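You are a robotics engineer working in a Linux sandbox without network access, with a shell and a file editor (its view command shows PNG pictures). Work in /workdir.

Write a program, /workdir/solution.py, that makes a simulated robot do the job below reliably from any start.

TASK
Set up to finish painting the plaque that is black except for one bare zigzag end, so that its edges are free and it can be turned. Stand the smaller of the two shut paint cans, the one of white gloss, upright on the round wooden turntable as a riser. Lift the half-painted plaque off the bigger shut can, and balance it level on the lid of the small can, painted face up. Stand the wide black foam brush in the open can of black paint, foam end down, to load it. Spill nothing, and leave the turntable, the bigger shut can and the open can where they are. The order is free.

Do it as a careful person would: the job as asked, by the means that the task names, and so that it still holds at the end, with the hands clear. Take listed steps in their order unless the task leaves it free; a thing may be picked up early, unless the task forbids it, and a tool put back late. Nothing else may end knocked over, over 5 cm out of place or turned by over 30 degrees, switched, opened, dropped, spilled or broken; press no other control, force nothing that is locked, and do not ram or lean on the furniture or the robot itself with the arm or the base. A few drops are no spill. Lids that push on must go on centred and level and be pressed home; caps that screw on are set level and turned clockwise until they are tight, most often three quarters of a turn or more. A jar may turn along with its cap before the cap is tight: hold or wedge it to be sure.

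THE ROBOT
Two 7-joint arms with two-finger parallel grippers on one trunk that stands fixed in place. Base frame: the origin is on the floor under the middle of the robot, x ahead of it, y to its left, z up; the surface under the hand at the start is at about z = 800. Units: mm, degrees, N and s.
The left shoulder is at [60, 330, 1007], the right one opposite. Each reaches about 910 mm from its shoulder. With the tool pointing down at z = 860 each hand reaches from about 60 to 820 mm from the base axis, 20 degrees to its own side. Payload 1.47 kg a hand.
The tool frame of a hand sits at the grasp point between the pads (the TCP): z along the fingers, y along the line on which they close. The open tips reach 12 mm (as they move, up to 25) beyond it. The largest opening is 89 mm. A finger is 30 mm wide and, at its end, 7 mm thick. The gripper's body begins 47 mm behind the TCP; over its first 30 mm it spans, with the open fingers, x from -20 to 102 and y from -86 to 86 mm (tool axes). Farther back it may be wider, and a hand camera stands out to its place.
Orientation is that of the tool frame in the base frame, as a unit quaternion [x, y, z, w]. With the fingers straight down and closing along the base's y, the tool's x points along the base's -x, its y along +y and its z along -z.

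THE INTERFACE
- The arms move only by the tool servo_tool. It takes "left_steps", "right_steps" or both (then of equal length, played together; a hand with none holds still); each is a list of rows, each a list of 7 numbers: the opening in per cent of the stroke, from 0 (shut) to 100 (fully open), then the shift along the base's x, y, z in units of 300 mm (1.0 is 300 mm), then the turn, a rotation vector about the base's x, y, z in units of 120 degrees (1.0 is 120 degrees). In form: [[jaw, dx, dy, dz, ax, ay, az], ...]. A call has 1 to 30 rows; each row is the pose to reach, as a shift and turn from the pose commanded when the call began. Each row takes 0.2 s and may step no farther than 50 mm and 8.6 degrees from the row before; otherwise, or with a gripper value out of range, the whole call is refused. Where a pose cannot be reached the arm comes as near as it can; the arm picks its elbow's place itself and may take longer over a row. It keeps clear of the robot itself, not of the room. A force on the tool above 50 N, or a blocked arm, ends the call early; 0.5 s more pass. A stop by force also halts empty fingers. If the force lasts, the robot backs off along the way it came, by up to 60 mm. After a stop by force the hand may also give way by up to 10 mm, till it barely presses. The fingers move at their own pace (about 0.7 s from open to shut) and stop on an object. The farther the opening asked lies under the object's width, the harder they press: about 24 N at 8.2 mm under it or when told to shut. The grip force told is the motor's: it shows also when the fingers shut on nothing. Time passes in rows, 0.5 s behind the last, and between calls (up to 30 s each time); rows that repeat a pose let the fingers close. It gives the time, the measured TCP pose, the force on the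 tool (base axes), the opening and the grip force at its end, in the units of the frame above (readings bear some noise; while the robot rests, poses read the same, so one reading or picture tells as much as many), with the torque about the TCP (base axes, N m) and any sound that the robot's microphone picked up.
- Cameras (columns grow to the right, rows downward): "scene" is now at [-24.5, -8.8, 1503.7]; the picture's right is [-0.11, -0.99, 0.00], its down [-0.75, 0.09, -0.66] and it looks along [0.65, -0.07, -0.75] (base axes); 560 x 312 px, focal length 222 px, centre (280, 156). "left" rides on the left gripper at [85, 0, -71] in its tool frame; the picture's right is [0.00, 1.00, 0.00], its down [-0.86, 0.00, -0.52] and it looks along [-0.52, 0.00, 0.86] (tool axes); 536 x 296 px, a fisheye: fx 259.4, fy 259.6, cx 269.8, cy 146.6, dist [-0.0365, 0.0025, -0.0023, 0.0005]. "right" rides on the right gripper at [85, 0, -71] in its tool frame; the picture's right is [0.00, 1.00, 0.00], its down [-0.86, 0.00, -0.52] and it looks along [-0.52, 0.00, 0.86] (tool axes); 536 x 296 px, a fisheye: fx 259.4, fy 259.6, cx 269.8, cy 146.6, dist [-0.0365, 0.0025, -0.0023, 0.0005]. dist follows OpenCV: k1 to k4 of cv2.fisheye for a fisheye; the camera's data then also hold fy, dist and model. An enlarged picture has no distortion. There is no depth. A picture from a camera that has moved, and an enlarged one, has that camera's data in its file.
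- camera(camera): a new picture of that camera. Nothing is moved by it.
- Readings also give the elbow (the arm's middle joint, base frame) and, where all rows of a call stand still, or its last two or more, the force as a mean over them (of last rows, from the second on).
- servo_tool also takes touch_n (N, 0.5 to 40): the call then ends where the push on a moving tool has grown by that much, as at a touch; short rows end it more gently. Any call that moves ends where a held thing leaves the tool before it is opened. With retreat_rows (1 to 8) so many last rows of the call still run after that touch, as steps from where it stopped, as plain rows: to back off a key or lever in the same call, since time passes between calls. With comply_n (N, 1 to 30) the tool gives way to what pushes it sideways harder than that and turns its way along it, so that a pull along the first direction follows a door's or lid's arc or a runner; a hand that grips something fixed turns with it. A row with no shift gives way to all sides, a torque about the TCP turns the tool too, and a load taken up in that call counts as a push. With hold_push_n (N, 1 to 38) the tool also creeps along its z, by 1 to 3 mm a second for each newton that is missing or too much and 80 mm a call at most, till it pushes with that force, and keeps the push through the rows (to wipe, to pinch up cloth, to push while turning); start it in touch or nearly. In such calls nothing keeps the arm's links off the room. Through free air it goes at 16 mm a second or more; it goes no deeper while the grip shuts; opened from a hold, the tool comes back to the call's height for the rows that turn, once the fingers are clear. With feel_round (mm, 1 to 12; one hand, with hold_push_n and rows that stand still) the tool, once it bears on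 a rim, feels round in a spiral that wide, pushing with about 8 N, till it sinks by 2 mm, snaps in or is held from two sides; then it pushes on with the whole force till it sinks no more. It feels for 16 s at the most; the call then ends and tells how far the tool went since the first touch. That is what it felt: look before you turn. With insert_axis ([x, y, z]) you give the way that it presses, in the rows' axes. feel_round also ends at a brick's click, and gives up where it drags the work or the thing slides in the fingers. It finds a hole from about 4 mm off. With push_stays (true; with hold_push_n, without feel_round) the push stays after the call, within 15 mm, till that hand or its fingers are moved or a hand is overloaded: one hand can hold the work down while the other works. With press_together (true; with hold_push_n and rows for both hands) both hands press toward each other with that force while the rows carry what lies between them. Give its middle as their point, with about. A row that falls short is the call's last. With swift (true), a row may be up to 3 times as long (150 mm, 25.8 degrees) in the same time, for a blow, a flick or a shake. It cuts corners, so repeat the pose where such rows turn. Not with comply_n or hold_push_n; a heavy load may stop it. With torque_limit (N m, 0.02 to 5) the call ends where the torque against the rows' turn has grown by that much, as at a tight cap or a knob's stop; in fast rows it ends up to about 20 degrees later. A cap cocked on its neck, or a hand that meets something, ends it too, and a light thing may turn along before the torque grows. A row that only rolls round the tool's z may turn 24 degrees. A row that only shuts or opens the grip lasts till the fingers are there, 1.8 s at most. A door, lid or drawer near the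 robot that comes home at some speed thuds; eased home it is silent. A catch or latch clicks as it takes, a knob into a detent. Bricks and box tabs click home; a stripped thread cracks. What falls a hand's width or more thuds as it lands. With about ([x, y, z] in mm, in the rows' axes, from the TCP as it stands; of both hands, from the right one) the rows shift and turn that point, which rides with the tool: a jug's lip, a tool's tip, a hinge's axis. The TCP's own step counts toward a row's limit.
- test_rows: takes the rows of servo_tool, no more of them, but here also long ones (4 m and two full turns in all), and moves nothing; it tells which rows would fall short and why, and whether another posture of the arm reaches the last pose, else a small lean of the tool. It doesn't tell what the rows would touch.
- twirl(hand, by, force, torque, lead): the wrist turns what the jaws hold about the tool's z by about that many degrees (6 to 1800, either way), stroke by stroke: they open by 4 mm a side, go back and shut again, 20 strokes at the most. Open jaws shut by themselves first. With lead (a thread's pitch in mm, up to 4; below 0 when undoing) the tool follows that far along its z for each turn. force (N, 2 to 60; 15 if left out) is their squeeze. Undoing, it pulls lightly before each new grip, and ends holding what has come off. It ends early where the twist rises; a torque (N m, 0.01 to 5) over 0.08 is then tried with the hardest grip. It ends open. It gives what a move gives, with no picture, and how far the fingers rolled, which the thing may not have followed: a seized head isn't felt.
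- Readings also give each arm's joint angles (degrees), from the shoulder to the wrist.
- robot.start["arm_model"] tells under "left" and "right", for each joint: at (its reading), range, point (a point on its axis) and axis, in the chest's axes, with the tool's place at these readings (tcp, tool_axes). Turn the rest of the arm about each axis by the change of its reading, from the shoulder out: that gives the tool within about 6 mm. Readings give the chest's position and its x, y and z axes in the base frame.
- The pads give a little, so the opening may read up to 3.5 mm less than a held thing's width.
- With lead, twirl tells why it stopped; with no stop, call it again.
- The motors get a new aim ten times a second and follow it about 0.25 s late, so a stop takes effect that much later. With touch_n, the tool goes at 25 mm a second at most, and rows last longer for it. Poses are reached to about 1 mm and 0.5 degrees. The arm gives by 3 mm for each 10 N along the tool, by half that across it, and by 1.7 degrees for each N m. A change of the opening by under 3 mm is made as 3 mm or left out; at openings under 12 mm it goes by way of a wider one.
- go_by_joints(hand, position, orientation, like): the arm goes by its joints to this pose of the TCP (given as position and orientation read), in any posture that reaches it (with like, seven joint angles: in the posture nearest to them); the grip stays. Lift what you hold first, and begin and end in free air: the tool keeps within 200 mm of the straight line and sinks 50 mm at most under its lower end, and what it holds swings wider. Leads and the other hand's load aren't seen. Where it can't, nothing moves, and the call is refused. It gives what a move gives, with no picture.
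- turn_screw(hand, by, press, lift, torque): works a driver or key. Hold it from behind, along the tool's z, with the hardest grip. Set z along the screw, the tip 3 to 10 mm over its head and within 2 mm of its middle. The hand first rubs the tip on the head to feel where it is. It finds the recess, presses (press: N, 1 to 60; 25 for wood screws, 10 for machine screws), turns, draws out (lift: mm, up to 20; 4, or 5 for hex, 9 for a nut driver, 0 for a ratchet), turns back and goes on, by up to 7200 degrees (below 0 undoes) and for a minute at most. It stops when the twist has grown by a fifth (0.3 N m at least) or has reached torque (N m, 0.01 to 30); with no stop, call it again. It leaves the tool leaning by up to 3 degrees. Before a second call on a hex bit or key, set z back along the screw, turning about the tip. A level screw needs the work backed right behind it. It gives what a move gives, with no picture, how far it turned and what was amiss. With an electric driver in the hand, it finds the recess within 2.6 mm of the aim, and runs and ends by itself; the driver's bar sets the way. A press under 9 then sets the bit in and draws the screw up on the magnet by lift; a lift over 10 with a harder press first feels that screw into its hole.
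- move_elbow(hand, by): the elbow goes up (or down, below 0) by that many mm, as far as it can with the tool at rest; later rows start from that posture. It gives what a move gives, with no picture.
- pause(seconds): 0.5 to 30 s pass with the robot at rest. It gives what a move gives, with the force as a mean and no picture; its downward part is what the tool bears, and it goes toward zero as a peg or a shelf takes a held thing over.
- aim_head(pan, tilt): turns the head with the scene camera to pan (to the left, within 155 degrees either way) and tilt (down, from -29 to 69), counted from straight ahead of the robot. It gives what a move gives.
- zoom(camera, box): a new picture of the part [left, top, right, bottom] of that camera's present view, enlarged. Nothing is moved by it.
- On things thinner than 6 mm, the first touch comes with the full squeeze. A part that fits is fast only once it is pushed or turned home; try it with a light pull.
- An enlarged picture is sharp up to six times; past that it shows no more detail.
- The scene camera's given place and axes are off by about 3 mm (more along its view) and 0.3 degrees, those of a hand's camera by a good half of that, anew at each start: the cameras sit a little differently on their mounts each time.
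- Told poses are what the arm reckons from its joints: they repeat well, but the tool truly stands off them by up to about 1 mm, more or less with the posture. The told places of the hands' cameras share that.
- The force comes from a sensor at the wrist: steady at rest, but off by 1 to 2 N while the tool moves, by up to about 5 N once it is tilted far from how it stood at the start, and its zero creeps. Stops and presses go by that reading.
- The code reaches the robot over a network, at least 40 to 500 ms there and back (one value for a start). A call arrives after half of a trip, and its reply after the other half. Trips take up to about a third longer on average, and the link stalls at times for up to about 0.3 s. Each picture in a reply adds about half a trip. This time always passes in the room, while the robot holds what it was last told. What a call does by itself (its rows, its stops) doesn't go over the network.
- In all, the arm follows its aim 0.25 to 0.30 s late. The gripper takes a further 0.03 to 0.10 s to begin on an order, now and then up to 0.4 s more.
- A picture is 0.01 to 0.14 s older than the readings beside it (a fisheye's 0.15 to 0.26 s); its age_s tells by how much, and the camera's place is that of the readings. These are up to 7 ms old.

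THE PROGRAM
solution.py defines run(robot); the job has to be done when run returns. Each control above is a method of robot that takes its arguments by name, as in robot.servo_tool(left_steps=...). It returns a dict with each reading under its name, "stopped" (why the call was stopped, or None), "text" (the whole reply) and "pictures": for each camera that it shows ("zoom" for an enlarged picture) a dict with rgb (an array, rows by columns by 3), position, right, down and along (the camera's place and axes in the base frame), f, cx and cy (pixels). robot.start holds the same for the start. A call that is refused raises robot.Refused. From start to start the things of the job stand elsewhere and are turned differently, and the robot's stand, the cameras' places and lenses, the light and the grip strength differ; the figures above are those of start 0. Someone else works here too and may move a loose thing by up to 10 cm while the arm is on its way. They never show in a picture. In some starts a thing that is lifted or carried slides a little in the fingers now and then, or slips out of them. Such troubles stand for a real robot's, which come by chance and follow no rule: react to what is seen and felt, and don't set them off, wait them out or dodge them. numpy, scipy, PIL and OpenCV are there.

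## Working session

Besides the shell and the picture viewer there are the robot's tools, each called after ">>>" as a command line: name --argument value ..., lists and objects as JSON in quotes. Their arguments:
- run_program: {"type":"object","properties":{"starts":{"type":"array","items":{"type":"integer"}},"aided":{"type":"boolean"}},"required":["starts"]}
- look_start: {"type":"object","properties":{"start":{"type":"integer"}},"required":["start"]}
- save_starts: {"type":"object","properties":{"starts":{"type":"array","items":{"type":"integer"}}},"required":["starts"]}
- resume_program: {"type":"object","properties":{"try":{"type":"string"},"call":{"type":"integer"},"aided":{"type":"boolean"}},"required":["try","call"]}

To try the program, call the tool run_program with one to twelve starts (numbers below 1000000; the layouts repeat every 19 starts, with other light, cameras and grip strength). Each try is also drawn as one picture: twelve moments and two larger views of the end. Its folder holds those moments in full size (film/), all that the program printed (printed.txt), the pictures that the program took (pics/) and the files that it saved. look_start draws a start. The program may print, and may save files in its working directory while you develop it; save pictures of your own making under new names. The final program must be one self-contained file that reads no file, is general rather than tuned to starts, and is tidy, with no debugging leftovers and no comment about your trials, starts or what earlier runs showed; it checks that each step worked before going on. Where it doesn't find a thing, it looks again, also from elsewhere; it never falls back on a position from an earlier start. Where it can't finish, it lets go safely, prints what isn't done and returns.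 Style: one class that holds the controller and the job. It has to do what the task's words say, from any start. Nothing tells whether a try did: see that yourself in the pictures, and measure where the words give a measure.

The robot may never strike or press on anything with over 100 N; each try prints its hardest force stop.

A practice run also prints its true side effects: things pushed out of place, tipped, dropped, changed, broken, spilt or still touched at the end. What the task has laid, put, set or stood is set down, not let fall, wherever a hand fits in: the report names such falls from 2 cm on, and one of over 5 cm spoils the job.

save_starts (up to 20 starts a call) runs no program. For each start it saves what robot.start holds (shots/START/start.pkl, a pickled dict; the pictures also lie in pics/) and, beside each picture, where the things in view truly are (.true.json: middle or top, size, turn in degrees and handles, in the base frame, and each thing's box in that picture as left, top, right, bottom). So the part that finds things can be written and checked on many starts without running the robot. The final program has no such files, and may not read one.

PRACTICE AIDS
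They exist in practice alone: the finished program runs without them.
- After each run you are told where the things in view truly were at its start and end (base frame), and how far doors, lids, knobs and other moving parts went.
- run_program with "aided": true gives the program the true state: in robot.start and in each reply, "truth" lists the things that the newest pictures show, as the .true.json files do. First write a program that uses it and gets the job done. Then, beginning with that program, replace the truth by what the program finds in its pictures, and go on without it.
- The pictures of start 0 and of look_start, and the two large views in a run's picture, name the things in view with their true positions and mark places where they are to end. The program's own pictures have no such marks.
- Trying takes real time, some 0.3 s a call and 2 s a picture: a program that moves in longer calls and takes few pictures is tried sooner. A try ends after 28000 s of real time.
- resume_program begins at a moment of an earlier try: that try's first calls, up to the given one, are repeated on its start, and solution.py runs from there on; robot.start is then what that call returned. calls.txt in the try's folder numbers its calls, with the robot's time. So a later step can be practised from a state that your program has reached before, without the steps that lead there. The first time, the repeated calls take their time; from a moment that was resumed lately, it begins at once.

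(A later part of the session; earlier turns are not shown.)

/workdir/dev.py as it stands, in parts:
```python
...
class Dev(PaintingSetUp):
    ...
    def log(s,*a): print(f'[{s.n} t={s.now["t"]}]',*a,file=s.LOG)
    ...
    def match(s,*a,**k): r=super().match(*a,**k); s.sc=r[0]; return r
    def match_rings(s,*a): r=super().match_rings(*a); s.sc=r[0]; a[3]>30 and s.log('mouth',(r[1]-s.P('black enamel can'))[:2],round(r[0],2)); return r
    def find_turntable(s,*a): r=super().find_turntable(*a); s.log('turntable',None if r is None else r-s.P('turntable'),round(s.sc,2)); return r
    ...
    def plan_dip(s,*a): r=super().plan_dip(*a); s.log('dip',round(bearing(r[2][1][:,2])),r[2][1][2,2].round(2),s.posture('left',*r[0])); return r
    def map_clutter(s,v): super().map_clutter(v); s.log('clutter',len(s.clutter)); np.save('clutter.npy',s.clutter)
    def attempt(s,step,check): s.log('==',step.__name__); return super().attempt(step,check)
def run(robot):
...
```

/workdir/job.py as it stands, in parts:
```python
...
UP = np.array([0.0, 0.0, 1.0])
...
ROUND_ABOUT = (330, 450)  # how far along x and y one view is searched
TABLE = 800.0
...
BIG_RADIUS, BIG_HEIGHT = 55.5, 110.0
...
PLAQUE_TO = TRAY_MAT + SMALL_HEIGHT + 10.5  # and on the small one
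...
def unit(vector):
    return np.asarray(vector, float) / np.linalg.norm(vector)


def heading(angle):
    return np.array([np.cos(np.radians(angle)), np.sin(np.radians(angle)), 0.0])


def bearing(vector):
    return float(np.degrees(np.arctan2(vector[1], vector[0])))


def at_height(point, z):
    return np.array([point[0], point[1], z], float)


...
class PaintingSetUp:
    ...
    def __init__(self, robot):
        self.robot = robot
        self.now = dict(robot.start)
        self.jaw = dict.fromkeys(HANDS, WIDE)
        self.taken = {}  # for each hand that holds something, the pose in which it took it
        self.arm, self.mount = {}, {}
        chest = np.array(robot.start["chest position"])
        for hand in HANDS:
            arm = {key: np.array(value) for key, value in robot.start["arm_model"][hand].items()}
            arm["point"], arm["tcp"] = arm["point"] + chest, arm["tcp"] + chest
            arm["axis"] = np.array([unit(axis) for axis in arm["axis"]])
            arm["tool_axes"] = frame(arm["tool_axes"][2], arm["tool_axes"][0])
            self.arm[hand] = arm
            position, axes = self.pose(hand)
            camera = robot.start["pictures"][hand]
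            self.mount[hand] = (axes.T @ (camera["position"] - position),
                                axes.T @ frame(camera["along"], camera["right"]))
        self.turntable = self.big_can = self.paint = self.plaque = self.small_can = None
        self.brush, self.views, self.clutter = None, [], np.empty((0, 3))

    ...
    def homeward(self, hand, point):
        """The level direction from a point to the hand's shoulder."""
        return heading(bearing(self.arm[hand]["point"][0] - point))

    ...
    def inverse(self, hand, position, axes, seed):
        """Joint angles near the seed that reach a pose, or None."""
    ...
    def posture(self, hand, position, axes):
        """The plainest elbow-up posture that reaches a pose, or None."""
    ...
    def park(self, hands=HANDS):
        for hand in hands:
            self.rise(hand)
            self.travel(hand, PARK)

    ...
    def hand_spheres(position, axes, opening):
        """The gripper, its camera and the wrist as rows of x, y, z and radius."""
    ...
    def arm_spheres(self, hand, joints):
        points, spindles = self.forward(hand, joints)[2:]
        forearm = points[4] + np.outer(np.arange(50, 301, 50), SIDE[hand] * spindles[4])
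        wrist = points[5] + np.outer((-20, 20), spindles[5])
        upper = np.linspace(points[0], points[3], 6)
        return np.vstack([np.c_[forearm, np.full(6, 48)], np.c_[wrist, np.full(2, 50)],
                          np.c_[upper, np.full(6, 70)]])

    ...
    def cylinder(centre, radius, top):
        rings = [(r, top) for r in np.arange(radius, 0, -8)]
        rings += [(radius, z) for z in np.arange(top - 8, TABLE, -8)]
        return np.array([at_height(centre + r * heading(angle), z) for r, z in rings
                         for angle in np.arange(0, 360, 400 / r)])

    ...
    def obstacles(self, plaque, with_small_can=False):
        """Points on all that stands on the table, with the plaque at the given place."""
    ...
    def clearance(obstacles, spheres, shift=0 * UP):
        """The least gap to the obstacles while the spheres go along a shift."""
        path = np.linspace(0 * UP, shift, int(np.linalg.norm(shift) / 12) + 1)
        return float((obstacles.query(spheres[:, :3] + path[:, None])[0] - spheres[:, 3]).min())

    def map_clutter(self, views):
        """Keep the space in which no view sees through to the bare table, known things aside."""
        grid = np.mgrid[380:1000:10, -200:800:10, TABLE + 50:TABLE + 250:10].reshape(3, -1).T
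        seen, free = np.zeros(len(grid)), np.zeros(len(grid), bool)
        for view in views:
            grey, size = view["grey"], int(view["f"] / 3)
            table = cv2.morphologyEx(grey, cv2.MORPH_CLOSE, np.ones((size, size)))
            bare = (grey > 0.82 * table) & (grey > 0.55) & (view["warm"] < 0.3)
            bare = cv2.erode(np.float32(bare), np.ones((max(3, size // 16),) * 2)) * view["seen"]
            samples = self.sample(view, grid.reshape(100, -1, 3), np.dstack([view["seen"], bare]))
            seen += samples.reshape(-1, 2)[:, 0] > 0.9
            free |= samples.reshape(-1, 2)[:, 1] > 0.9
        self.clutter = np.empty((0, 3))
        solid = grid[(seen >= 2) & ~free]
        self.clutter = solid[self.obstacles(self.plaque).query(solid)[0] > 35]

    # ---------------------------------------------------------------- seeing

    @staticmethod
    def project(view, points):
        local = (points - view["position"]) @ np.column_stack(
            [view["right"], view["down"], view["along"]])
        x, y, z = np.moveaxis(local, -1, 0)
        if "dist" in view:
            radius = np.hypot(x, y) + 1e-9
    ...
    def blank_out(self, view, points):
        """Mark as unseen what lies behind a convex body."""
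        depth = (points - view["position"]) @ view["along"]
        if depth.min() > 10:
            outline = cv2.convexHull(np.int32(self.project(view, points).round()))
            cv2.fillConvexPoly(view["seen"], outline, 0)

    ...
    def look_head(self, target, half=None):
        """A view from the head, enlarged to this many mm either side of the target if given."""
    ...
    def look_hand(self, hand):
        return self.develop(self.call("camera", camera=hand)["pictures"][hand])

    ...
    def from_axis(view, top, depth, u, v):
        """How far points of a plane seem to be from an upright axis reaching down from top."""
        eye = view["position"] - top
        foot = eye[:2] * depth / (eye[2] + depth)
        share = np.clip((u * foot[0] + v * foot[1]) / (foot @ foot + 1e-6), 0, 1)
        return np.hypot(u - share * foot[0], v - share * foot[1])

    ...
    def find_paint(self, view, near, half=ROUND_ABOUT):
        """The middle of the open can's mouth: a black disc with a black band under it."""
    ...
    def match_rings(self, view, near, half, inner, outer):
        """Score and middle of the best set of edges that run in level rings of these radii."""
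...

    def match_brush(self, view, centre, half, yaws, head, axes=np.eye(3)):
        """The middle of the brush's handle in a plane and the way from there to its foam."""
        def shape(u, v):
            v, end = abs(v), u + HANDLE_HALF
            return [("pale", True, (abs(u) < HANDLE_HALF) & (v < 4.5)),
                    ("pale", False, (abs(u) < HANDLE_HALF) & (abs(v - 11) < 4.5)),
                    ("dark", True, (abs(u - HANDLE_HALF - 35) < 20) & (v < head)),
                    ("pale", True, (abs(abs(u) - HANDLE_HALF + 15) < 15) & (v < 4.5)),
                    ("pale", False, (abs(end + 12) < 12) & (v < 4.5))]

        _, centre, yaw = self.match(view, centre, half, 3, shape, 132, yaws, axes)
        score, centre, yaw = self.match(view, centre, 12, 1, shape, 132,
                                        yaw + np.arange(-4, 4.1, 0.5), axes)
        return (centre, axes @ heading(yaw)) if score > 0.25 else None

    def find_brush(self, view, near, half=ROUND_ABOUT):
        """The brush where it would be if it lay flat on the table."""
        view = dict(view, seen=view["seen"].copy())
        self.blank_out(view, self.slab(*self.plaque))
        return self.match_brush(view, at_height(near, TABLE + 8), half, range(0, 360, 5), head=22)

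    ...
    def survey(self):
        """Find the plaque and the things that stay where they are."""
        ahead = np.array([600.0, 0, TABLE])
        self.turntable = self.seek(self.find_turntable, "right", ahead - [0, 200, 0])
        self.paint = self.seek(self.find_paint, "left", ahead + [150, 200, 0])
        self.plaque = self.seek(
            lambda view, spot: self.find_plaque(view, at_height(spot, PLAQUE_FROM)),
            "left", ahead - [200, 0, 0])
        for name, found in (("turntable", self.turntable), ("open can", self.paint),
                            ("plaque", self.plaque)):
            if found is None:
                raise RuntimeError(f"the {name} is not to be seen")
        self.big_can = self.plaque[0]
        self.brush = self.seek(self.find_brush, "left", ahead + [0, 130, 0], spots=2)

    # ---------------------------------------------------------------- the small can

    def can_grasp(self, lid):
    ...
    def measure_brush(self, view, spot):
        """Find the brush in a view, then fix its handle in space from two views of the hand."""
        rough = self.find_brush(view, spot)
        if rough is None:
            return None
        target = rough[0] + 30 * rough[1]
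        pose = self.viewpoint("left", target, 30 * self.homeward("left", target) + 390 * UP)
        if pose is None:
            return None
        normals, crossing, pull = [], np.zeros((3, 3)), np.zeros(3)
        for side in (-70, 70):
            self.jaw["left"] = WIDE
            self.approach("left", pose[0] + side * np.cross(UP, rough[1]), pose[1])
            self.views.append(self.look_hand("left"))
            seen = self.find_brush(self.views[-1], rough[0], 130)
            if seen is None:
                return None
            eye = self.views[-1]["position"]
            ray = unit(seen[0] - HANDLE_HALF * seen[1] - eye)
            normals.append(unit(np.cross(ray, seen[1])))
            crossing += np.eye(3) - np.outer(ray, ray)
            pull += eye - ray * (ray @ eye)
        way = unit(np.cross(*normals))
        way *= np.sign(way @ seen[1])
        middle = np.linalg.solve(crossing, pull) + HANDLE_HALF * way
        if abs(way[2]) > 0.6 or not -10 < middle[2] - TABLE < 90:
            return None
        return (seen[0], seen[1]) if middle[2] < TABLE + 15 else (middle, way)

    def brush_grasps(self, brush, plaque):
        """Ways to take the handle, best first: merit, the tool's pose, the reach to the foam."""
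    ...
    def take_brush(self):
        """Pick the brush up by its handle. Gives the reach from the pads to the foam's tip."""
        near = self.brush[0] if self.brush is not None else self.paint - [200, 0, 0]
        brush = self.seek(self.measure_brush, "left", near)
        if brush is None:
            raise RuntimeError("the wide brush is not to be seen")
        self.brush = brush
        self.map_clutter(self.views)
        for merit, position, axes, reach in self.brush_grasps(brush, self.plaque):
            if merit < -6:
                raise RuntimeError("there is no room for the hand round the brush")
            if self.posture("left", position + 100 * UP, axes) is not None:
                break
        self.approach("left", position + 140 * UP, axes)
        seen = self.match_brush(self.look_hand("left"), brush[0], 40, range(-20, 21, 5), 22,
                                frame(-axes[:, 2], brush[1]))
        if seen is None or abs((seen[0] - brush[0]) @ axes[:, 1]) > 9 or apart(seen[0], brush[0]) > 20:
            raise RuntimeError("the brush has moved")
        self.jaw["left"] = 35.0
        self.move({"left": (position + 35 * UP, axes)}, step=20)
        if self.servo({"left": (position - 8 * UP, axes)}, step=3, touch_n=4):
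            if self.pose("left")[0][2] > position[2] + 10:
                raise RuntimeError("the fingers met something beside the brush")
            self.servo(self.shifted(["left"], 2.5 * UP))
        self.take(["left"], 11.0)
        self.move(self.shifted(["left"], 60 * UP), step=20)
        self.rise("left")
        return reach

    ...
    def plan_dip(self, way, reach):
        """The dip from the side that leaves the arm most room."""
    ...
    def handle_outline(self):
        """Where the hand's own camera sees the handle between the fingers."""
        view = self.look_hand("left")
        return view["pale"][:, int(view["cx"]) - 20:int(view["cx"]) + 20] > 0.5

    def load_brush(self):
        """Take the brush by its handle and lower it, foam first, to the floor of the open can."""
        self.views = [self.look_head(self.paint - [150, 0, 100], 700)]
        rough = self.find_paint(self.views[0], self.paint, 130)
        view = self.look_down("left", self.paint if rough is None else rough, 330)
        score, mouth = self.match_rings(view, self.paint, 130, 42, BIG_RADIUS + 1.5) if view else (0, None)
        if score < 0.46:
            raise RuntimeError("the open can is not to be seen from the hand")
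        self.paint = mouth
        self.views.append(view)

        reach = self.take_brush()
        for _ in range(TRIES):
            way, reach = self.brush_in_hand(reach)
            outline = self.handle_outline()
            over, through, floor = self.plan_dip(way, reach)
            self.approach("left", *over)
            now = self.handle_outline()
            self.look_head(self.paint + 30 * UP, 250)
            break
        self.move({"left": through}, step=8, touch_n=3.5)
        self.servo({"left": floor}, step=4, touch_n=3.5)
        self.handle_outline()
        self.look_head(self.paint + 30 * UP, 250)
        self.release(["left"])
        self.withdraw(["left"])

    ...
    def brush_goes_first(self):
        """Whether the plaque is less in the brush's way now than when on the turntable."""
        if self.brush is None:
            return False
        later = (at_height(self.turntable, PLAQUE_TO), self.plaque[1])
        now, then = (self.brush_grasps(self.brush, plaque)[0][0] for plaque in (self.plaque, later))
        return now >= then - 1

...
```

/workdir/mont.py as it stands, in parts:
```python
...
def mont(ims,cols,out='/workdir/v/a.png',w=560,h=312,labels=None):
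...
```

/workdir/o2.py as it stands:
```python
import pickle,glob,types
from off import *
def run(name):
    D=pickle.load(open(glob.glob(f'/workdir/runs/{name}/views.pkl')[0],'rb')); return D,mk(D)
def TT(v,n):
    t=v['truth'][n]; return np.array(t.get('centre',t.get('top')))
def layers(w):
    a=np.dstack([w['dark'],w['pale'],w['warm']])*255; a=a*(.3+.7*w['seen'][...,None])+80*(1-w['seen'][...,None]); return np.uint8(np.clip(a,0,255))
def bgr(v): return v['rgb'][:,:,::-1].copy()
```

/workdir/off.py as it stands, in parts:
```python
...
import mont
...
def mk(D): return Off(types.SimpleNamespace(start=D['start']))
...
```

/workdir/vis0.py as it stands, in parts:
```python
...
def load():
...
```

View /workdir/v/a.png

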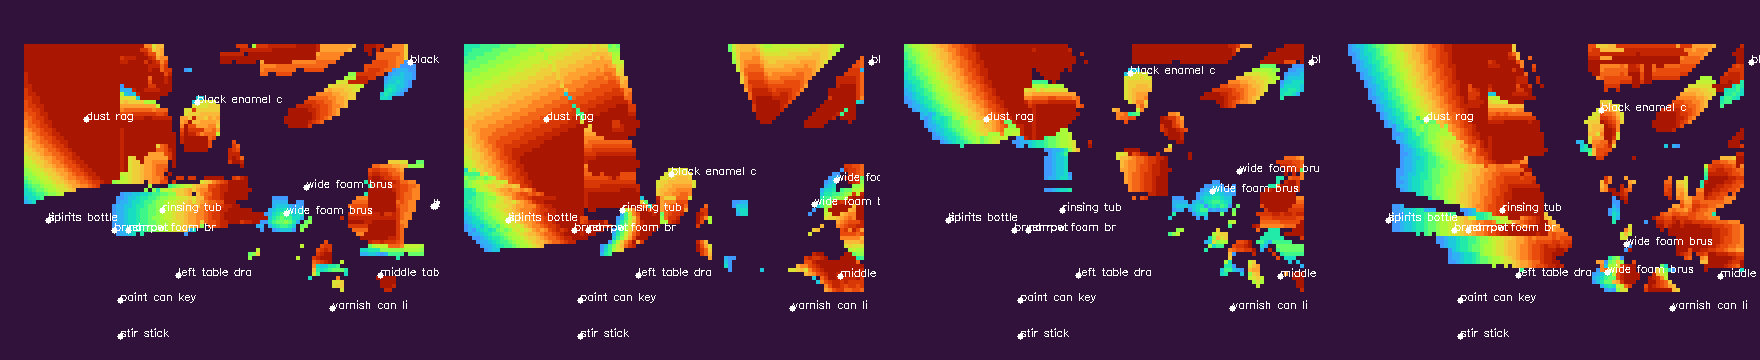

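```bash
cd /workdir && grep -n -i "tub\|pot\|bottle\|narrow" plan0.py core0.py | head; python3 - <<'E'
from o2 import *
D,b=run('012_start3')
for n,t in D['V'][-1]['truth'].items(): print(n,{k:v for k,v in t.items() if k in('centre','top','size','yaw','tilt')})
DD=load(); ims=[]
for s in (1,10,17,12): ims+= [bgr(DD[s]['V']['Lbrush']),bgr(DD[s]['V']['Sfl'])]
mont.mont(ims,2,w=700,h=390)
E
```

```text
plan0.py:6:    g=np.mgrid[-r:r+1:s,-r:r+1:s].reshape(2,-1).T; g=g[np.hypot(*g.T)<r]
core0.py:74:        s.call('aim_head',pan=float(np.degrees(np.arctan2(d[1],d[0]))),tilt=float(min(68,np.degrees(np.arctan2(-d[2],np.hypot(*d[:2]))))))
core0.py:81:        r=np.hypot(d[0],d[1]); k=c['f']*np.arctan2(r,d[2])/max(r,1e-6); w=min(140,c['f']*np.arctan(half/np.linalg.norm(d)))
white enamel can {'centre': [584.0, -238.0, 893.0], 'size': [75.0, 75.0, 73.0], 'yaw': 23.0, 'tilt': 0}
turntable {'top': [584.0, -239.0, 857.0], 'size': [164.0, 164.0], 'yaw': -91.0}
half-painted plaque {'centre': [585.0, -234.0, 942.0], 'size': [399.0, 130.0, 19.0], 'yaw': -90.0, 'tilt': 0}
white enamel can lid {'centre': [584.0, -238.0, 929.0], 'size': [69.0, 69.0, 7.0], 'yaw': 23.0, 'tilt': 0}
wide foam brush {'centre': [632.0, 83.0, 810.0], 'size': [185.0, 60.0, 11.0], 'yaw': 142.0, 'tilt': 4}
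black enamel can {'centre': [844.0, 356.0, 854.0], 'size': [111.0, 111.0, 109.0], 'yaw': 35.0, 'tilt': 0}
varnish can {'centre': [330.0, 20.0, 854.0], 'size': [111.0, 111.0, 109.0], 'yaw': -90.0, 'tilt': 0}
wide foam brush head {'centre': [567.0, 135.0, 814.0]}
turntable tray {'centre': [584.0, -239.0, 851.0]}
middle table drawer {'centre': [411.0, -100.0, 701.0]}
narrow foam brush {'centre': [525.0, 529.0, 919.0], 'size': [183.0, 25.0, 16.0], 'yaw': 90.0, 'tilt': 108}
rinsing tub {'centre': [575.0, 445.0, 847.0], 'size': [100.0, 100.0, 95.0], 'yaw': -90.0, 'tilt': 0}
brush pot {'centre': [525.0, 565.0, 852.0], 'size': [80.0, 80.0, 105.0], 'yaw': -90.0, 'tilt': 0}
paint can key {'centre': [350.0, 548.0, 803.0], 'size': [145.0, 38.0, 8.0], 'yaw': -90.0, 'tilt': 0}
stir stick {'centre': [260.0, 550.0, 802.0], 'size': [300.0, 27.0, 4.0], 'yaw': -90.0, 'tilt': 0}
left table drawer {'centre': [411.0, 405.0, 701.0]}
spirits bottle {'centre': [550.0, 730.0, 921.0], 'size': [76.0, 76.0, 243.0], 'yaw': -50.0, 'tilt': 0}
sanding block {'centre': [300.0, -900.0, 815.0], 'size': [110.0, 62.0, 30.0], 'yaw': -90.0, 'tilt': 0}
bare plaque {'centre': [535.0, -720.0, 809.0], 'size': [399.0, 130.0, 19.0], 'yaw': -88.0, 'tilt': 0}
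lid {'centre': [550.0, 730.0, 1035.0], 'size': [35.0, 35.0, 22.0], 'yaw': -50.0, 'tilt': 0}
dust rag {'centre': [802.0, 634.0, 803.0]}
painting turntable {'centre': [584.0, -239.0, 819.0], 'size': [200.0, 200.0, 38.0], 'yaw': -90.0, 'tilt': 0}
desk fan vanes {'centre': [1153.0, 587.0, 1065.0]}
black enamel can lid {'centre': [944.0, -177.0, 803.0], 'size': [105.0, 105.0, 7.0], 'yaw': -90.0, 'tilt': 180}
drying batten {'centre': [800.0, -630.0, 809.0], 'size': [30.0, 180.0, 18.0], 'yaw': -88.0, 'tilt': 0}
black plaque {'centre': [800.0, -749.0, 827.0], 'size': [399.0, 130.0, 19.0], 'yaw': -92.0, 'tilt': 0}
varnish can lid {'centre': [330.0, 20.0, 908.0], 'size': [105.0, 105.0, 7.0], 'yaw': -90.0, 'tilt': 0}
```

View /workdir/v/a.png

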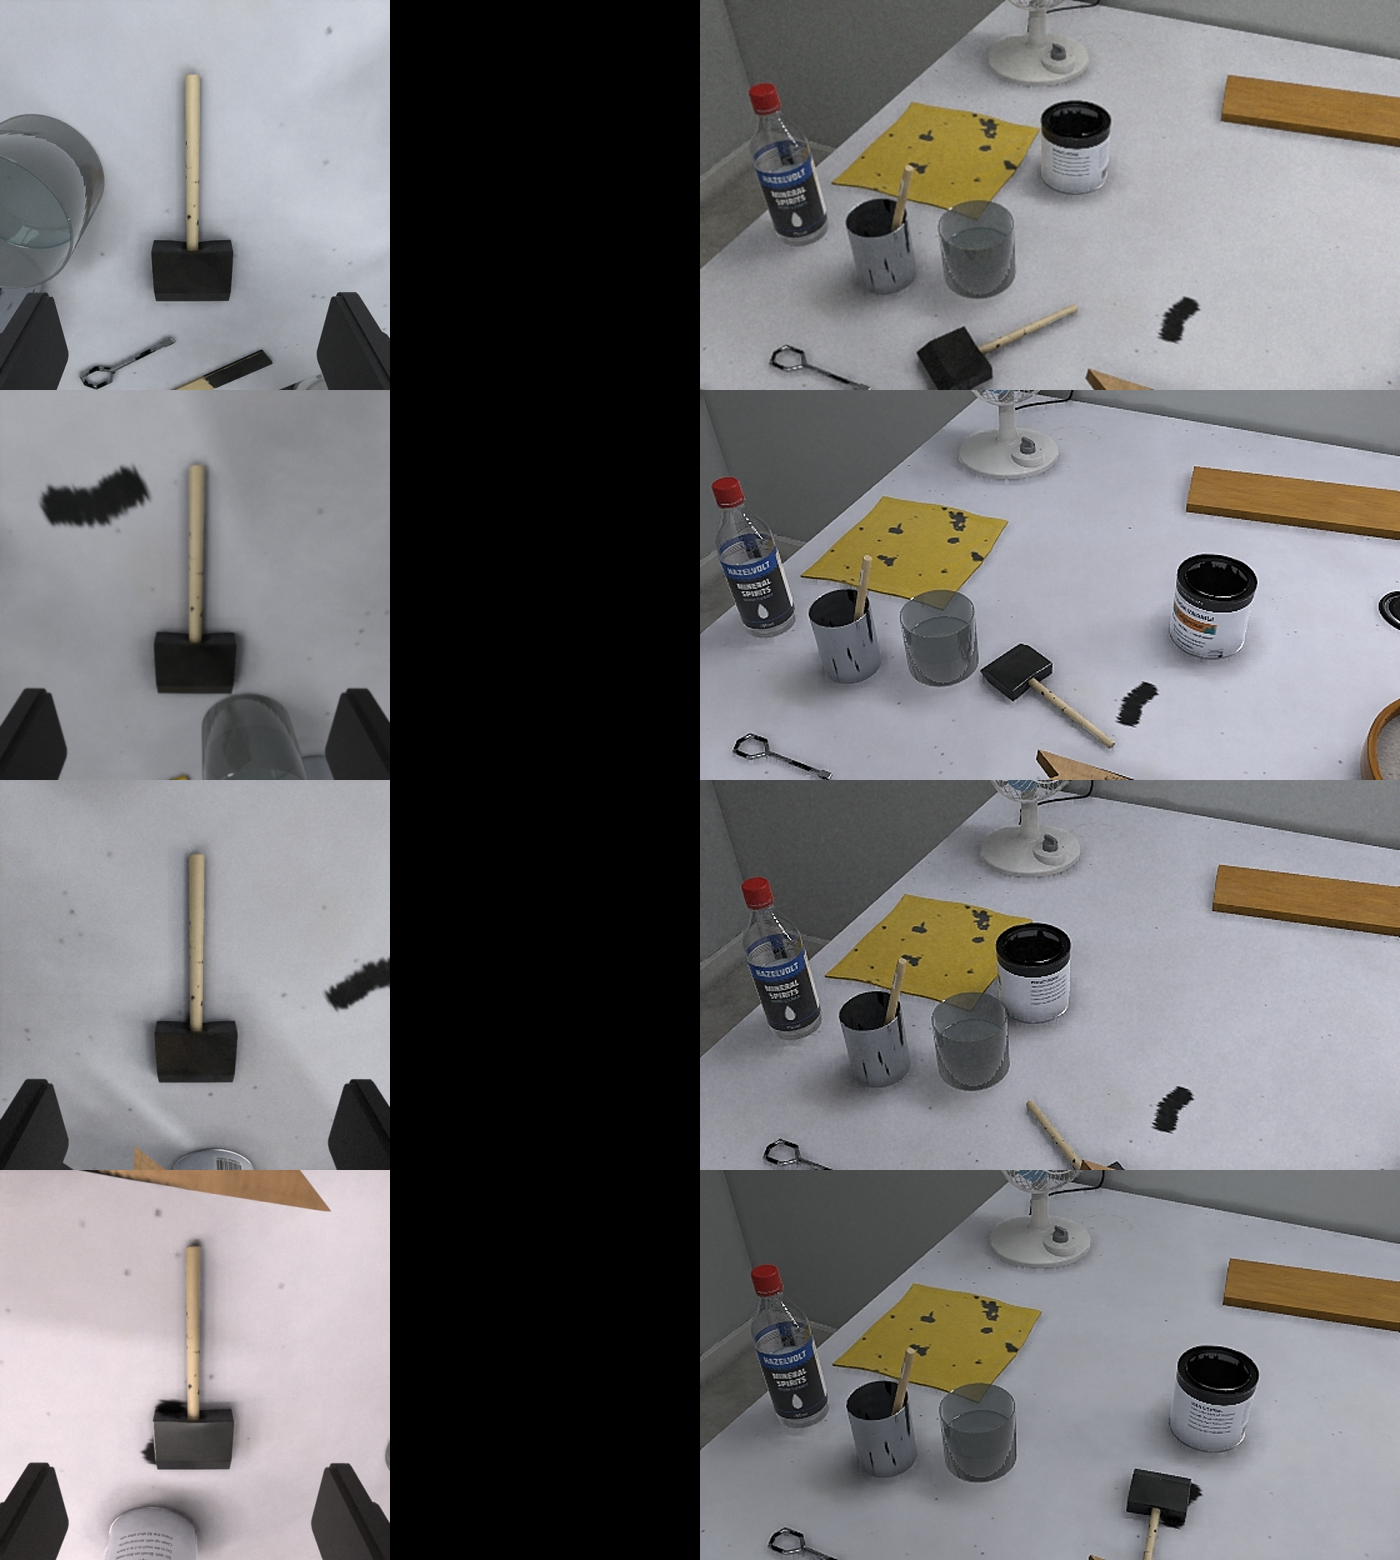

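```bash
cd /workdir && cat > t5.py <<'E'
from o2 import *
DD=load()
def true_clutter(b,pl):
    nb=pl+[195,509,0]; nb[2]=919; d=np.array([0,-np.sin(np.radians(18)),np.cos(np.radians(18))])
    rod=np.array([nb+t*d+o for t in range(-90,93,4) for o in ([6,0,0],[-6,0,0],[0,6,0],[0,-6,0])])
    return np.vstack([b.cylinder(pl+[245,425,0],50,895),b.cylinder(pl+[195,545,0],40,905),b.cylinder(pl+[220,710,0],38,1043),rod])
def setup(s):
    D=DD[s]; b=mk(D); b.turntable=TP(D,'turntable'); b.paint=at_height(TP(D,'black enamel can'),PAINT_RIM); pl=TP(D,'half-painted plaque')
    b.plaque=(pl,90.); b.big_can=pl; t=D['T']['wide foam brush']; way=heading(t['yaw'])
    if t['centre'][2]>815: way=unit(way+np.tan(np.radians(11))*UP)
    b.brush=(np.array(t['centre'])-21*way,way); return D,b,pl
if __name__=='__main__':
  for s in DD:
    D,b,pl=setup(s); C=cKDTree(true_clutter(b,pl)); first=b.brush_goes_first()
    if not first: b.plaque=(at_height(b.turntable,PLAQUE_TO),90.); b.small_can=b.turntable+74*UP
    m,p,R,reach=b.brush_grasps(b.brush,b.plaque)[0]
    g=b.clearance(C,b.hand_spheres(p,R,35.),150*UP)
    way=R.T@b.brush[1]; P=b.plan_dip(way,reach); q=b.posture('left',*P[0]); q2=b.inverse('left',*P[-1],q)
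    sp=np.vstack([b.hand_spheres(*P[-1],41.),b.arm_spheres('left',q2)])
    print(s,'first' if first else 'last ','merit %.0f reach %.0f clutter gap %.0f'%(m,reach,g),'| paint',b.paint[:2],'az %.0f/%.0f lean %.0f'%(bearing(P[2][1][:,2]),bearing(-b.homeward('left',b.paint)),np.degrees(np.arcsin(-P[2][1][2,2]))),'gap %.0f'%b.clearance(C,sp),'known %.0f'%b.clearance(b.obstacles(b.plaque,True),np.vstack([sp[1:8],sp[-14:]])),q2.round())
E
python3 t5.py
```

```text
0 first merit 20 reach 162 clutter gap 187 | paint [841. 406.] az 6/6 lean 18 gap 21 known 41 [ -6.  51.   0.  83.  -0. -26.   0.]
1 first merit 20 reach 162 clutter gap 11 | paint [843. 359.] az 2/2 lean 18 gap 21 known 41 [ -2.  51.   0.  84.  -0. -26.   0.]
2 first merit 20 reach 162 clutter gap 296 | paint [782. 161.] az -13/-13 lean 18 gap 175 known 41 [ 13.  44.  -0.  97.   0. -33.  -0.]
3 first merit 20 reach 162 clutter gap 151 | paint [844. 356.] az 2/2 lean 18 gap 31 known 41 [ -2.  51.  -0.  83.   0. -26.  -0.]
4 first merit 19 reach 152 clutter gap 68 | paint [726. 395.] az 6/6 lean 18 gap 50 known 32 [ -6.  34.  -0. 117.   0. -43.  -0.]
5 first merit 20 reach 162 clutter gap 206 | paint [813. 186.] az -11/-11 lean 18 gap 115 known 41 [ 11.  48.   0.  89.   0. -29.   0.]
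6 first merit 18 reach 142 clutter gap 306 | paint [716. 347.] az 1/1 lean -0 gap 28 known 31 [ -1.  43.   0. 124.  -0. -77.   0.]
7 first merit 20 reach 162 clutter gap 84 | paint [832. 166.] az -12/-12 lean 18 gap 84 known 41 [ 12.  52.  -0.  82.   0. -26.  -0.]
8 first merit 20 reach 162 clutter gap 320 | paint [665. 271.] az -6/-6 lean 18 gap 62 known 41 [  6.  26.  -0. 130.  -0. -48.   0.]
9 last  merit 15 reach 142 clutter gap 271 | paint [860. 275.] az -4/-4 lean -12 gap -5 known 20 [  4.  72.  -0.  72.  -0. -66.   0.]
10 first merit 20 reach 162 clutter gap 110 | paint [779. 111.] az -17/-17 lean 18 gap 162 known 41 [ 17.  45.   0.  94.  -0. -31.   0.]
11 first merit 20 reach 162 clutter gap 261 | paint [917. 225.] az 5/-7 lean 18 gap 106 known 41 [ 18.  75. -36.  42.  -9.  -2.  46.]
12 last  merit 20 reach 162 clutter gap 173 | paint [767. 121.] az -16/-16 lean 18 gap 109 known 41 [ 16.  43.  -0.  98.   0. -33.  -0.]
13 first merit 20 reach 162 clutter gap 96 | paint [777.  38.] az -22/-22 lean 18 gap 217 known 41 [ 22.  49.   0.  87.  -0. -28.   0.]
14 last  merit 20 reach 162 clutter gap 226 | paint [823. 146.] az -14/-14 lean 18 gap 99 known 41 [ 14.  51.  -0.  83.   0. -26.   0.]
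16 first merit 20 reach 162 clutter gap 210 | paint [866. 185.] az -10/-10 lean 18 gap 129 known 41 [ 10.  58.  -0.  70.   0. -20.   0.]
17 last  merit 20 reach 162 clutter gap -4 | paint [739. 374.] az 4/4 lean 18 gap 22 known 41 [ -4.  35.   0. 114.  -0. -40.  -0.]
18 first merit 20 reach 162 clutter gap 69 | paint [773. 237.] az -7/-7 lean 18 gap 125 known 41 [  7.  40.   0. 103.  -0. -36.   0.]
34 first merit 20 reach 162 clutter gap 236 | paint [845.  97.] az -17/-17 lean 18 gap 137 known 41 [ 17.  58.   0.  70.  -0. -20.   0.]
```

```bash
cd /workdir && cat > t6.py <<'E'
from t5 import *
for s in DD:
    D,b,pl=setup(s); o=[]
    for k in ('Sfl','L1','L2'):
        w=b.dev(D['V'][k]); b.blank_out(w,b.cylinder(b.paint,60,PAINT_RIM))
        for t,z,i,r in ((pl+[245,425,0],895,44,53),(pl+[195,545,0],905,35,43)):
            sc,c=b.match_rings(w,np.array([580,400,z]),(260,330),i,r); o.append('%s %.2f %s'%(k,sc,err(c,t)))
    print(s,*o,sep='|')
for k in ('L1','L2'): print(DD[0]['V'][k]['position'],DD[0]['V'][k]['along'])
mont.mont([bgr(DD[s]['V'][k]) for s in (1,17) for k in ('L1','L2')],2,w=700,h=390)
E
python3 t6.py
```

```text
0|Sfl 0.36    0    3 |Sfl 0.60    0    4 |L1 0.30   11  -50 |L1 0.58    1    6 |L2 0.28   -2 -391 |L2 0.48   36 -506 
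1|Sfl 0.41    7    1 |Sfl 0.68    7    3 |L1 0.37    1   -1 |L1 0.61    2   -2 |L2 0.23 -253 -371 |L2 0.26 -185 -467 
2|Sfl 0.38   14    4 |Sfl 0.63   12    6 |L1 0.37   -1   -1 |L1 0.53   -1   -2 |L2 0.26 -236 -353 |L2 0.33   52 -538 
3|Sfl 0.41    4    4 |Sfl 0.65    3    4 |L1 0.32   -1    1 |L1 0.61   -2    2 |L2 0.30 -237 -362 |L2 0.41   23 -286 
4|Sfl 0.40    4    3 |Sfl 0.61    4    3 |L1 0.34   -6   -2 |L1 0.55   -8   -1 |L2 0.31 -236 -358 |L2 0.29 -186 -465 
5|Sfl 0.43    8   -0 |Sfl 0.67    7    1 |L1 0.33    3   -3 |L1 0.60    3   -3 |L2 0.29 -237 -359 |L2 0.30  151 -289 
6|Sfl 0.39   -2    3 |Sfl 0.63   -2    3 |L1 0.31   -1   -3 |L1 0.61   -2   -2 |L2 0.28 -234 -361 |L2 0.44   72 -424 
7|Sfl 0.39   -3    1 |Sfl 0.58   -2    1 |L1 0.36    1   -6 |L1 0.56    2   -9 |L2 0.28 -230 -363 |L2 0.31   57 -207 
8|Sfl 0.42    5   -0 |Sfl 0.67    4    0 |L1 0.37   -4   -3 |L1 0.64   -5   -4 |L2 0.24 -252 -375 |L2 0.27 -185 -472 
9|Sfl 0.41   -4   -4 |Sfl 0.63   -5   -4 |L1 0.37   -2    3 |L1 0.65   -5    4 |L2 0.33    8 -260 |L2 0.35   43 -380 
10|Sfl 0.42    1    2 |Sfl 0.63    0    3 |L1 0.35   -0   -1 |L1 0.60   -2    0 |L2 0.32 -236 -361 |L2 0.30 -189 -468 
11|Sfl 0.43   -1   -0 |Sfl 0.66   -2   -0 |L1 0.38    2   -5 |L1 0.61    2   -6 |L2 0.23 -255 -373 |L2 0.28 -189 -471 
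12|Sfl 0.41   -8    1 |Sfl 0.65   -8    2 |L1 0.38   -2   -4 |L1 0.60   -2   -6 |L2 0.25 -253 -373 |L2 0.41   59 -327 
13|Sfl 0.39    5   -3 |Sfl 0.61    4   -3 |L1 0.33   -1    1 |L1 0.56   -2    1 |L2 0.29 -235 -363 |L2 0.29 -184 -467 
14|Sfl 0.39    5   -5 |Sfl 0.63    5   -4 |L1 0.37    0    2 |L1 0.69   -2    3 |L2 0.27 -257 -374 |L2 0.48  -82 -337 
16|Sfl 0.39   -3    4 |Sfl 0.61   -3    5 |L1 0.33    1   -5 |L1 0.59    1   -6 |L2 0.30 -234 -357 |L2 0.42  142 -350 
17|Sfl 0.30  -69  -43 |Sfl 0.64    1    0 |L1 0.34   18  -43 |L1 0.65   -2    1 |L2 0.22 -254 -374 |L2 0.40  -68 -316 
18|Sfl 0.38   -2   -0 |Sfl 0.62   -2    0 |L1 0.36    3   -2 |L1 0.55    2   -0 |L2 0.29 -237 -352 |L2 0.29 -185 -458 
34|Sfl 0.41    6    1 |Sfl 0.68    5    2 |L1 0.36   17  -47 |L1 0.59    0   -8 |L2 0.23 -253 -374 |L2 0.26 -186 -470 
[ 685.   151.5 1221.2] [-0.5 -0.  -0.9]
[ 525.1  333.6 1220.7] [ 0.1 -0.5 -0.9]
```

View /workdir/v/a.png

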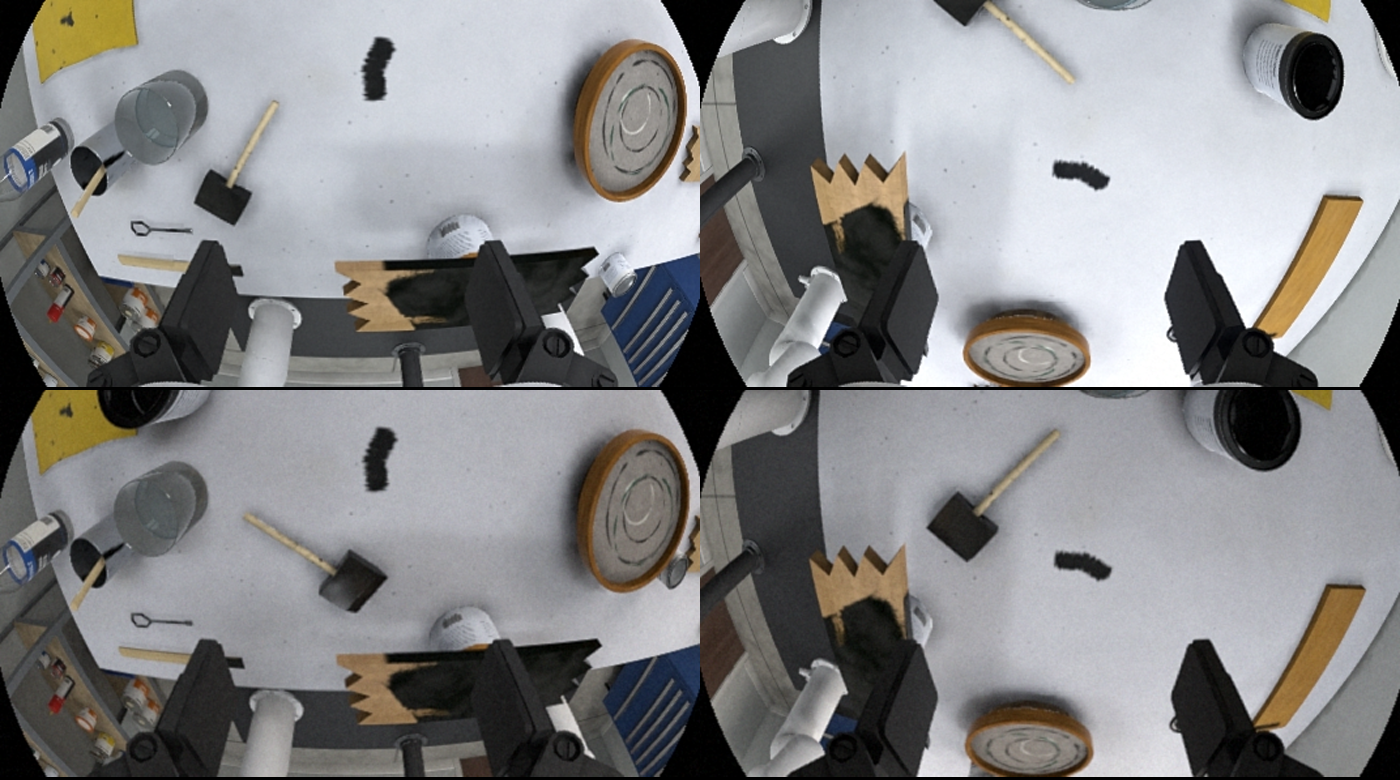

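```bash
cd /workdir && python3 - <<'E'
s=open('job.py').read()
def rep(a,b):
    global s
    assert s.count(a)==1,(s.count(a),a)
    s=s.replace(a,b)
old=s[s.index("    def map_clutter("):s.index("    # ---------------------------------------------------------------- seeing")]
s=s.replace(old,"")
rep('''    def match_brush(''','''    def find_clutter(self, view, near):
        """Points on the brush pot, with room for what leans in it, and on the rinsing tub."""
        clouds, mouth = [np.empty((0, 3))], (self.paint, BIG_RADIUS)
        for radius, rim, least, room in ((40, 105, 0.45, (70, 215)), (50, 95, 0.3, (53, 95))):
            self.blank_out(view, np.array([mouth[0] + (mouth[1] + 4) * heading(angle) - drop * UP
                                           for angle in range(0, 360, 20) for drop in (0, 20)]))
            score, centre = self.match_rings(view, at_height(near, TABLE + rim), ROUND_ABOUT,
                                             radius - 6, radius + 3)
            if score > least:
                mouth = (centre, radius)
                clouds.append(self.cylinder(centre, room[0], TABLE + room[1]))
        return np.vstack(clouds)

    def match_brush(''')
rep('''        self.brush, self.views, self.clutter = None, [], np.empty((0, 3))''','''        self.brush = self.clutter = None''')
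rep('''        self.big_can = self.plaque[0]
''','''        self.big_can = self.plaque[0]
        self.park()
        left = ahead + [0, 400, 0]
        self.clutter = self.find_clutter(self.look_head(left, 520), left)
''')
rep('''            self.views.append(self.look_hand("left"))
            seen = self.find_brush(self.views[-1], rough[0], 130)
''','''            view = self.look_hand("left")
            seen = self.find_brush(view, rough[0], 130)
''')
rep('eye = self.views[-1]["position"]','eye = view["position"]')
rep("        self.map_clutter(self.views)\n","")
rep('''        self.views = [self.look_head(self.paint - [150, 0, 100], 700)]
        rough = self.find_paint(self.views[0], self.paint, 130)
''','''        rough = self.find_paint(self.look_head(self.paint, 300), self.paint, 130)
''')
rep("        self.views.append(view)\n","")
open('job.py','w').write(s)
d=open('dev.py').read()
d=d.replace("    def map_clutter(s,v): super().map_clutter(v); s.log('clutter',len(s.clutter)); np.save('clutter.npy',s.clutter)\n","")
d=d.replace("a[3]>30 and s.log('mouth',(r[1]-s.P('black enamel can'))[:2],round(r[0],2)); return r","a[3]>30 and (n:={34:'brush pot',44:'rinsing tub'}.get(a[3],'black enamel can')) and s.log('rings',n,(r[1]-s.P(n))[:2],round(r[0],2)); return r")
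open('dev.py','w').write(d)
t=open('t5.py').read().replace("b.plaque=(pl,90.);","b.plaque=(pl,90.); b.clutter=np.empty((0,3));")
open('t5.py','w').write(t)
E
cat > t6.py <<'E'
from t5 import *
class L(Off):
    def match_rings(s,*a): r=super().match_rings(*a); s.o.append((round(r[0],2),err(r[1],s.big_can+([195,545,0] if a[3]<40 else [245,425,0])))); return r
for s in DD:
    D,b,pl=setup(s); b.__class__=L; b.o=[]
    b.clutter=b.find_clutter(b.dev(D['V']['Sfl']),np.array([600,400,800.]))
    C=cKDTree(true_clutter(b,pl)); first=b.brush_goes_first()
    if not first: b.plaque=(at_height(b.turntable,PLAQUE_TO),90.); b.small_can=b.turntable+74*UP
    G=b.brush_grasps(b.brush,b.plaque); m,p,R,reach=G[0]
    g=b.clearance(C,b.hand_spheres(p,R,35.),150*UP)
    way=R.T@b.brush[1]
    try:
        P=b.plan_dip(way,reach); q=b.posture('left',*P[0]); q2=b.inverse('left',*P[-1],q)
    except RuntimeError as e: print(s,e); continue
    sp=np.vstack([b.hand_spheres(*P[-1],41.),b.arm_spheres('left',q2)])
    print(s,b.o,'first' if first else 'last ','merit %.0f reach %.0f pitch %.0f gap %.0f'%(m,reach,np.degrees(np.arcsin(way[2])),g),'| az %.0f/%.0f tool %.0f'%(bearing(P[2][1][:,2]),bearing(-b.homeward('left',b.paint)),np.degrees(np.arcsin(-P[2][1][2,2]))),'gap %.0f'%b.clearance(C,sp),'known %.0f'%b.clearance(b.obstacles(b.plaque,True),np.vstack([sp[1:8],sp[-14:]])),q2.round())
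    if s in (9,17,6): print('    ',[(round(m),int(r),round(np.degrees(np.arcsin((R.T@b.brush[1])[2])))) for m,p,R,r in G[:10]])
E
python3 t6.py
```

```text
0 [(0.55, '   0    4 '), (0.36, '   0    2 ')] first merit 20 reach 162 pitch 0 gap 187 | az 30/6 tool 18 gap 52 known 41 [ 34.  68. -62.  82.   3.  -8.  57.]
1 [(0.63, '   7    3 '), (0.41, '   7    1 ')] first merit 17 reach 182 pitch 0 gap 20 | az 2/2 tool 18 gap 40 known 40 [ -2.  50.   0.  82.  -0. -24.   0.]
2 [(0.58, '  12    6 '), (0.39, '  13    5 ')] first merit 20 reach 162 pitch 0 gap 296 | az -13/-13 tool 18 gap 175 known 41 [ 13.  44.  -0.  97.   0. -33.  -0.]
3 [(0.62, '   3    4 '), (0.4, '   4    4 ')] first merit 20 reach 162 pitch 0 gap 151 | az 2/2 tool 18 gap 31 known 30 [ -2.  51.  -0.  83.   0. -26.  -0.]
4 [(0.57, '   4    3 '), (0.44, ' 249 -603 ')] first merit 19 reach 152 pitch 0 gap 68 | az 6/6 tool 18 gap 50 known 32 [ -6.  34.  -0. 117.   0. -43.  -0.]
5 [(0.63, '   7    1 '), (0.42, '   8   -0 ')] first merit 20 reach 162 pitch 0 gap 206 | az -11/-11 tool 18 gap 115 known 41 [ 11.  48.   0.  89.   0. -29.   0.]
6 [(0.59, '  -2    3 '), (0.39, '  -2    3 ')] first merit 18 reach 142 pitch 0 gap 306 | az 37/1 tool -0 gap 60 known 31 [ 24.  53.  -5.  99.  63. -73. -22.]
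     [(18, 142, 0), (17, 162, -12), (16, 152, -12), (15, 142, -12), (14, 152, 0), (13, 172, -12), (6, 162, 0), (3, 182, -12), (3, 142, 12), (-3, 172, 0)]
7 [(0.54, '  -2    1 '), (0.39, '  -3    1 ')] first merit 20 reach 162 pitch 0 gap 84 | az -12/-12 tool 18 gap 84 known 41 [ 12.  52.  -0.  82.   0. -26.  -0.]
8 [(0.63, '   4    1 '), (0.42, '   5   -0 ')] first merit 20 reach 162 pitch -0 gap 320 | az -6/-6 tool 18 gap 62 known 41 [  6.  26.  -0. 130.  -0. -48.   0.]
9 [(0.58, '  -5   -4 '), (0.41, '  -4   -4 ')] last  merit 15 reach 142 pitch -12 gap 271 | az 8/-4 tool -12 gap 56 known 20 [ 12.  74.  -2.  67.  21. -65. -12.]
     [(15, 142, -12), (9, 152, -12), (2, 162, -12), (-1, 142, 0), (-6, 172, -12), (-8, 152, 0), (-14, 182, -12), (-15, 162, 0), (-19, 142, 12), (-22, 172, 0)]
10 [(0.58, '  -0    2 '), (0.42, '   2    2 ')] first merit 20 reach 162 pitch 0 gap 110 | az -17/-17 tool 18 gap 162 known 41 [ 17.  45.   0.  94.  -0. -31.   0.]
11 [(0.64, '  -2    0 '), (0.43, '  -1   -0 ')] first merit 20 reach 162 pitch 0 gap 261 | az 5/-7 tool 18 gap 106 known 41 [ 18.  75. -36.  42.  -9.  -2.  46.]
12 [(0.59, '  -8    2 '), (0.41, '  -8    1 ')] last  merit 20 reach 162 pitch 0 gap 173 | az -16/-16 tool 18 gap 109 known 41 [ 16.  43.  -0.  98.   0. -33.  -0.]
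13 [(0.56, '   4   -2 '), (0.38, '   5   -3 ')] first merit 20 reach 162 pitch 0 gap 96 | az -22/-22 tool 18 gap 217 known 41 [ 22.  49.   0.  87.  -0. -28.   0.]
14 [(0.59, '   5   -4 '), (0.38, '   5   -5 ')] last  merit 20 reach 162 pitch 0 gap 226 | az -14/-14 tool 18 gap 99 known 41 [ 14.  51.  -0.  83.   0. -26.   0.]
16 [(0.56, '  -3    5 '), (0.39, '  -3    3 ')] first merit 20 reach 162 pitch 0 gap 210 | az -10/-10 tool 18 gap 129 known 41 [ 10.  58.  -0.  70.   0. -20.   0.]
17 [(0.58, '   1    0 '), (0.35, '   1   -1 ')] last  merit 17 reach 162 pitch -12 gap 22 | az 40/4 tool -12 gap 39 known 26 [ 18.  63.  -4.  86.  56. -81. -24.]
     [(17, 162, -12), (16, 152, -12), (15, 142, -12), (8, 172, -12), (8, 142, 0), (1, 182, -12), (0, 152, 0), (-7, 162, 0), (-14, 142, 12), (-14, 172, 0)]
18 [(0.58, '  -2    0 '), (0.39, '  -2   -0 ')] first merit 20 reach 162 pitch 0 gap 69 | az -7/-7 tool 18 gap 125 known 41 [  7.  40.   0. 103.  -0. -36.   0.]
34 [(0.63, '   5    2 '), (0.42, '   5    1 ')] first merit 20 reach 162 pitch 0 gap 236 | az -17/-17 tool 18 gap 137 known 41 [ 17.  58.   0.  70.  -0. -20.   0.]
```

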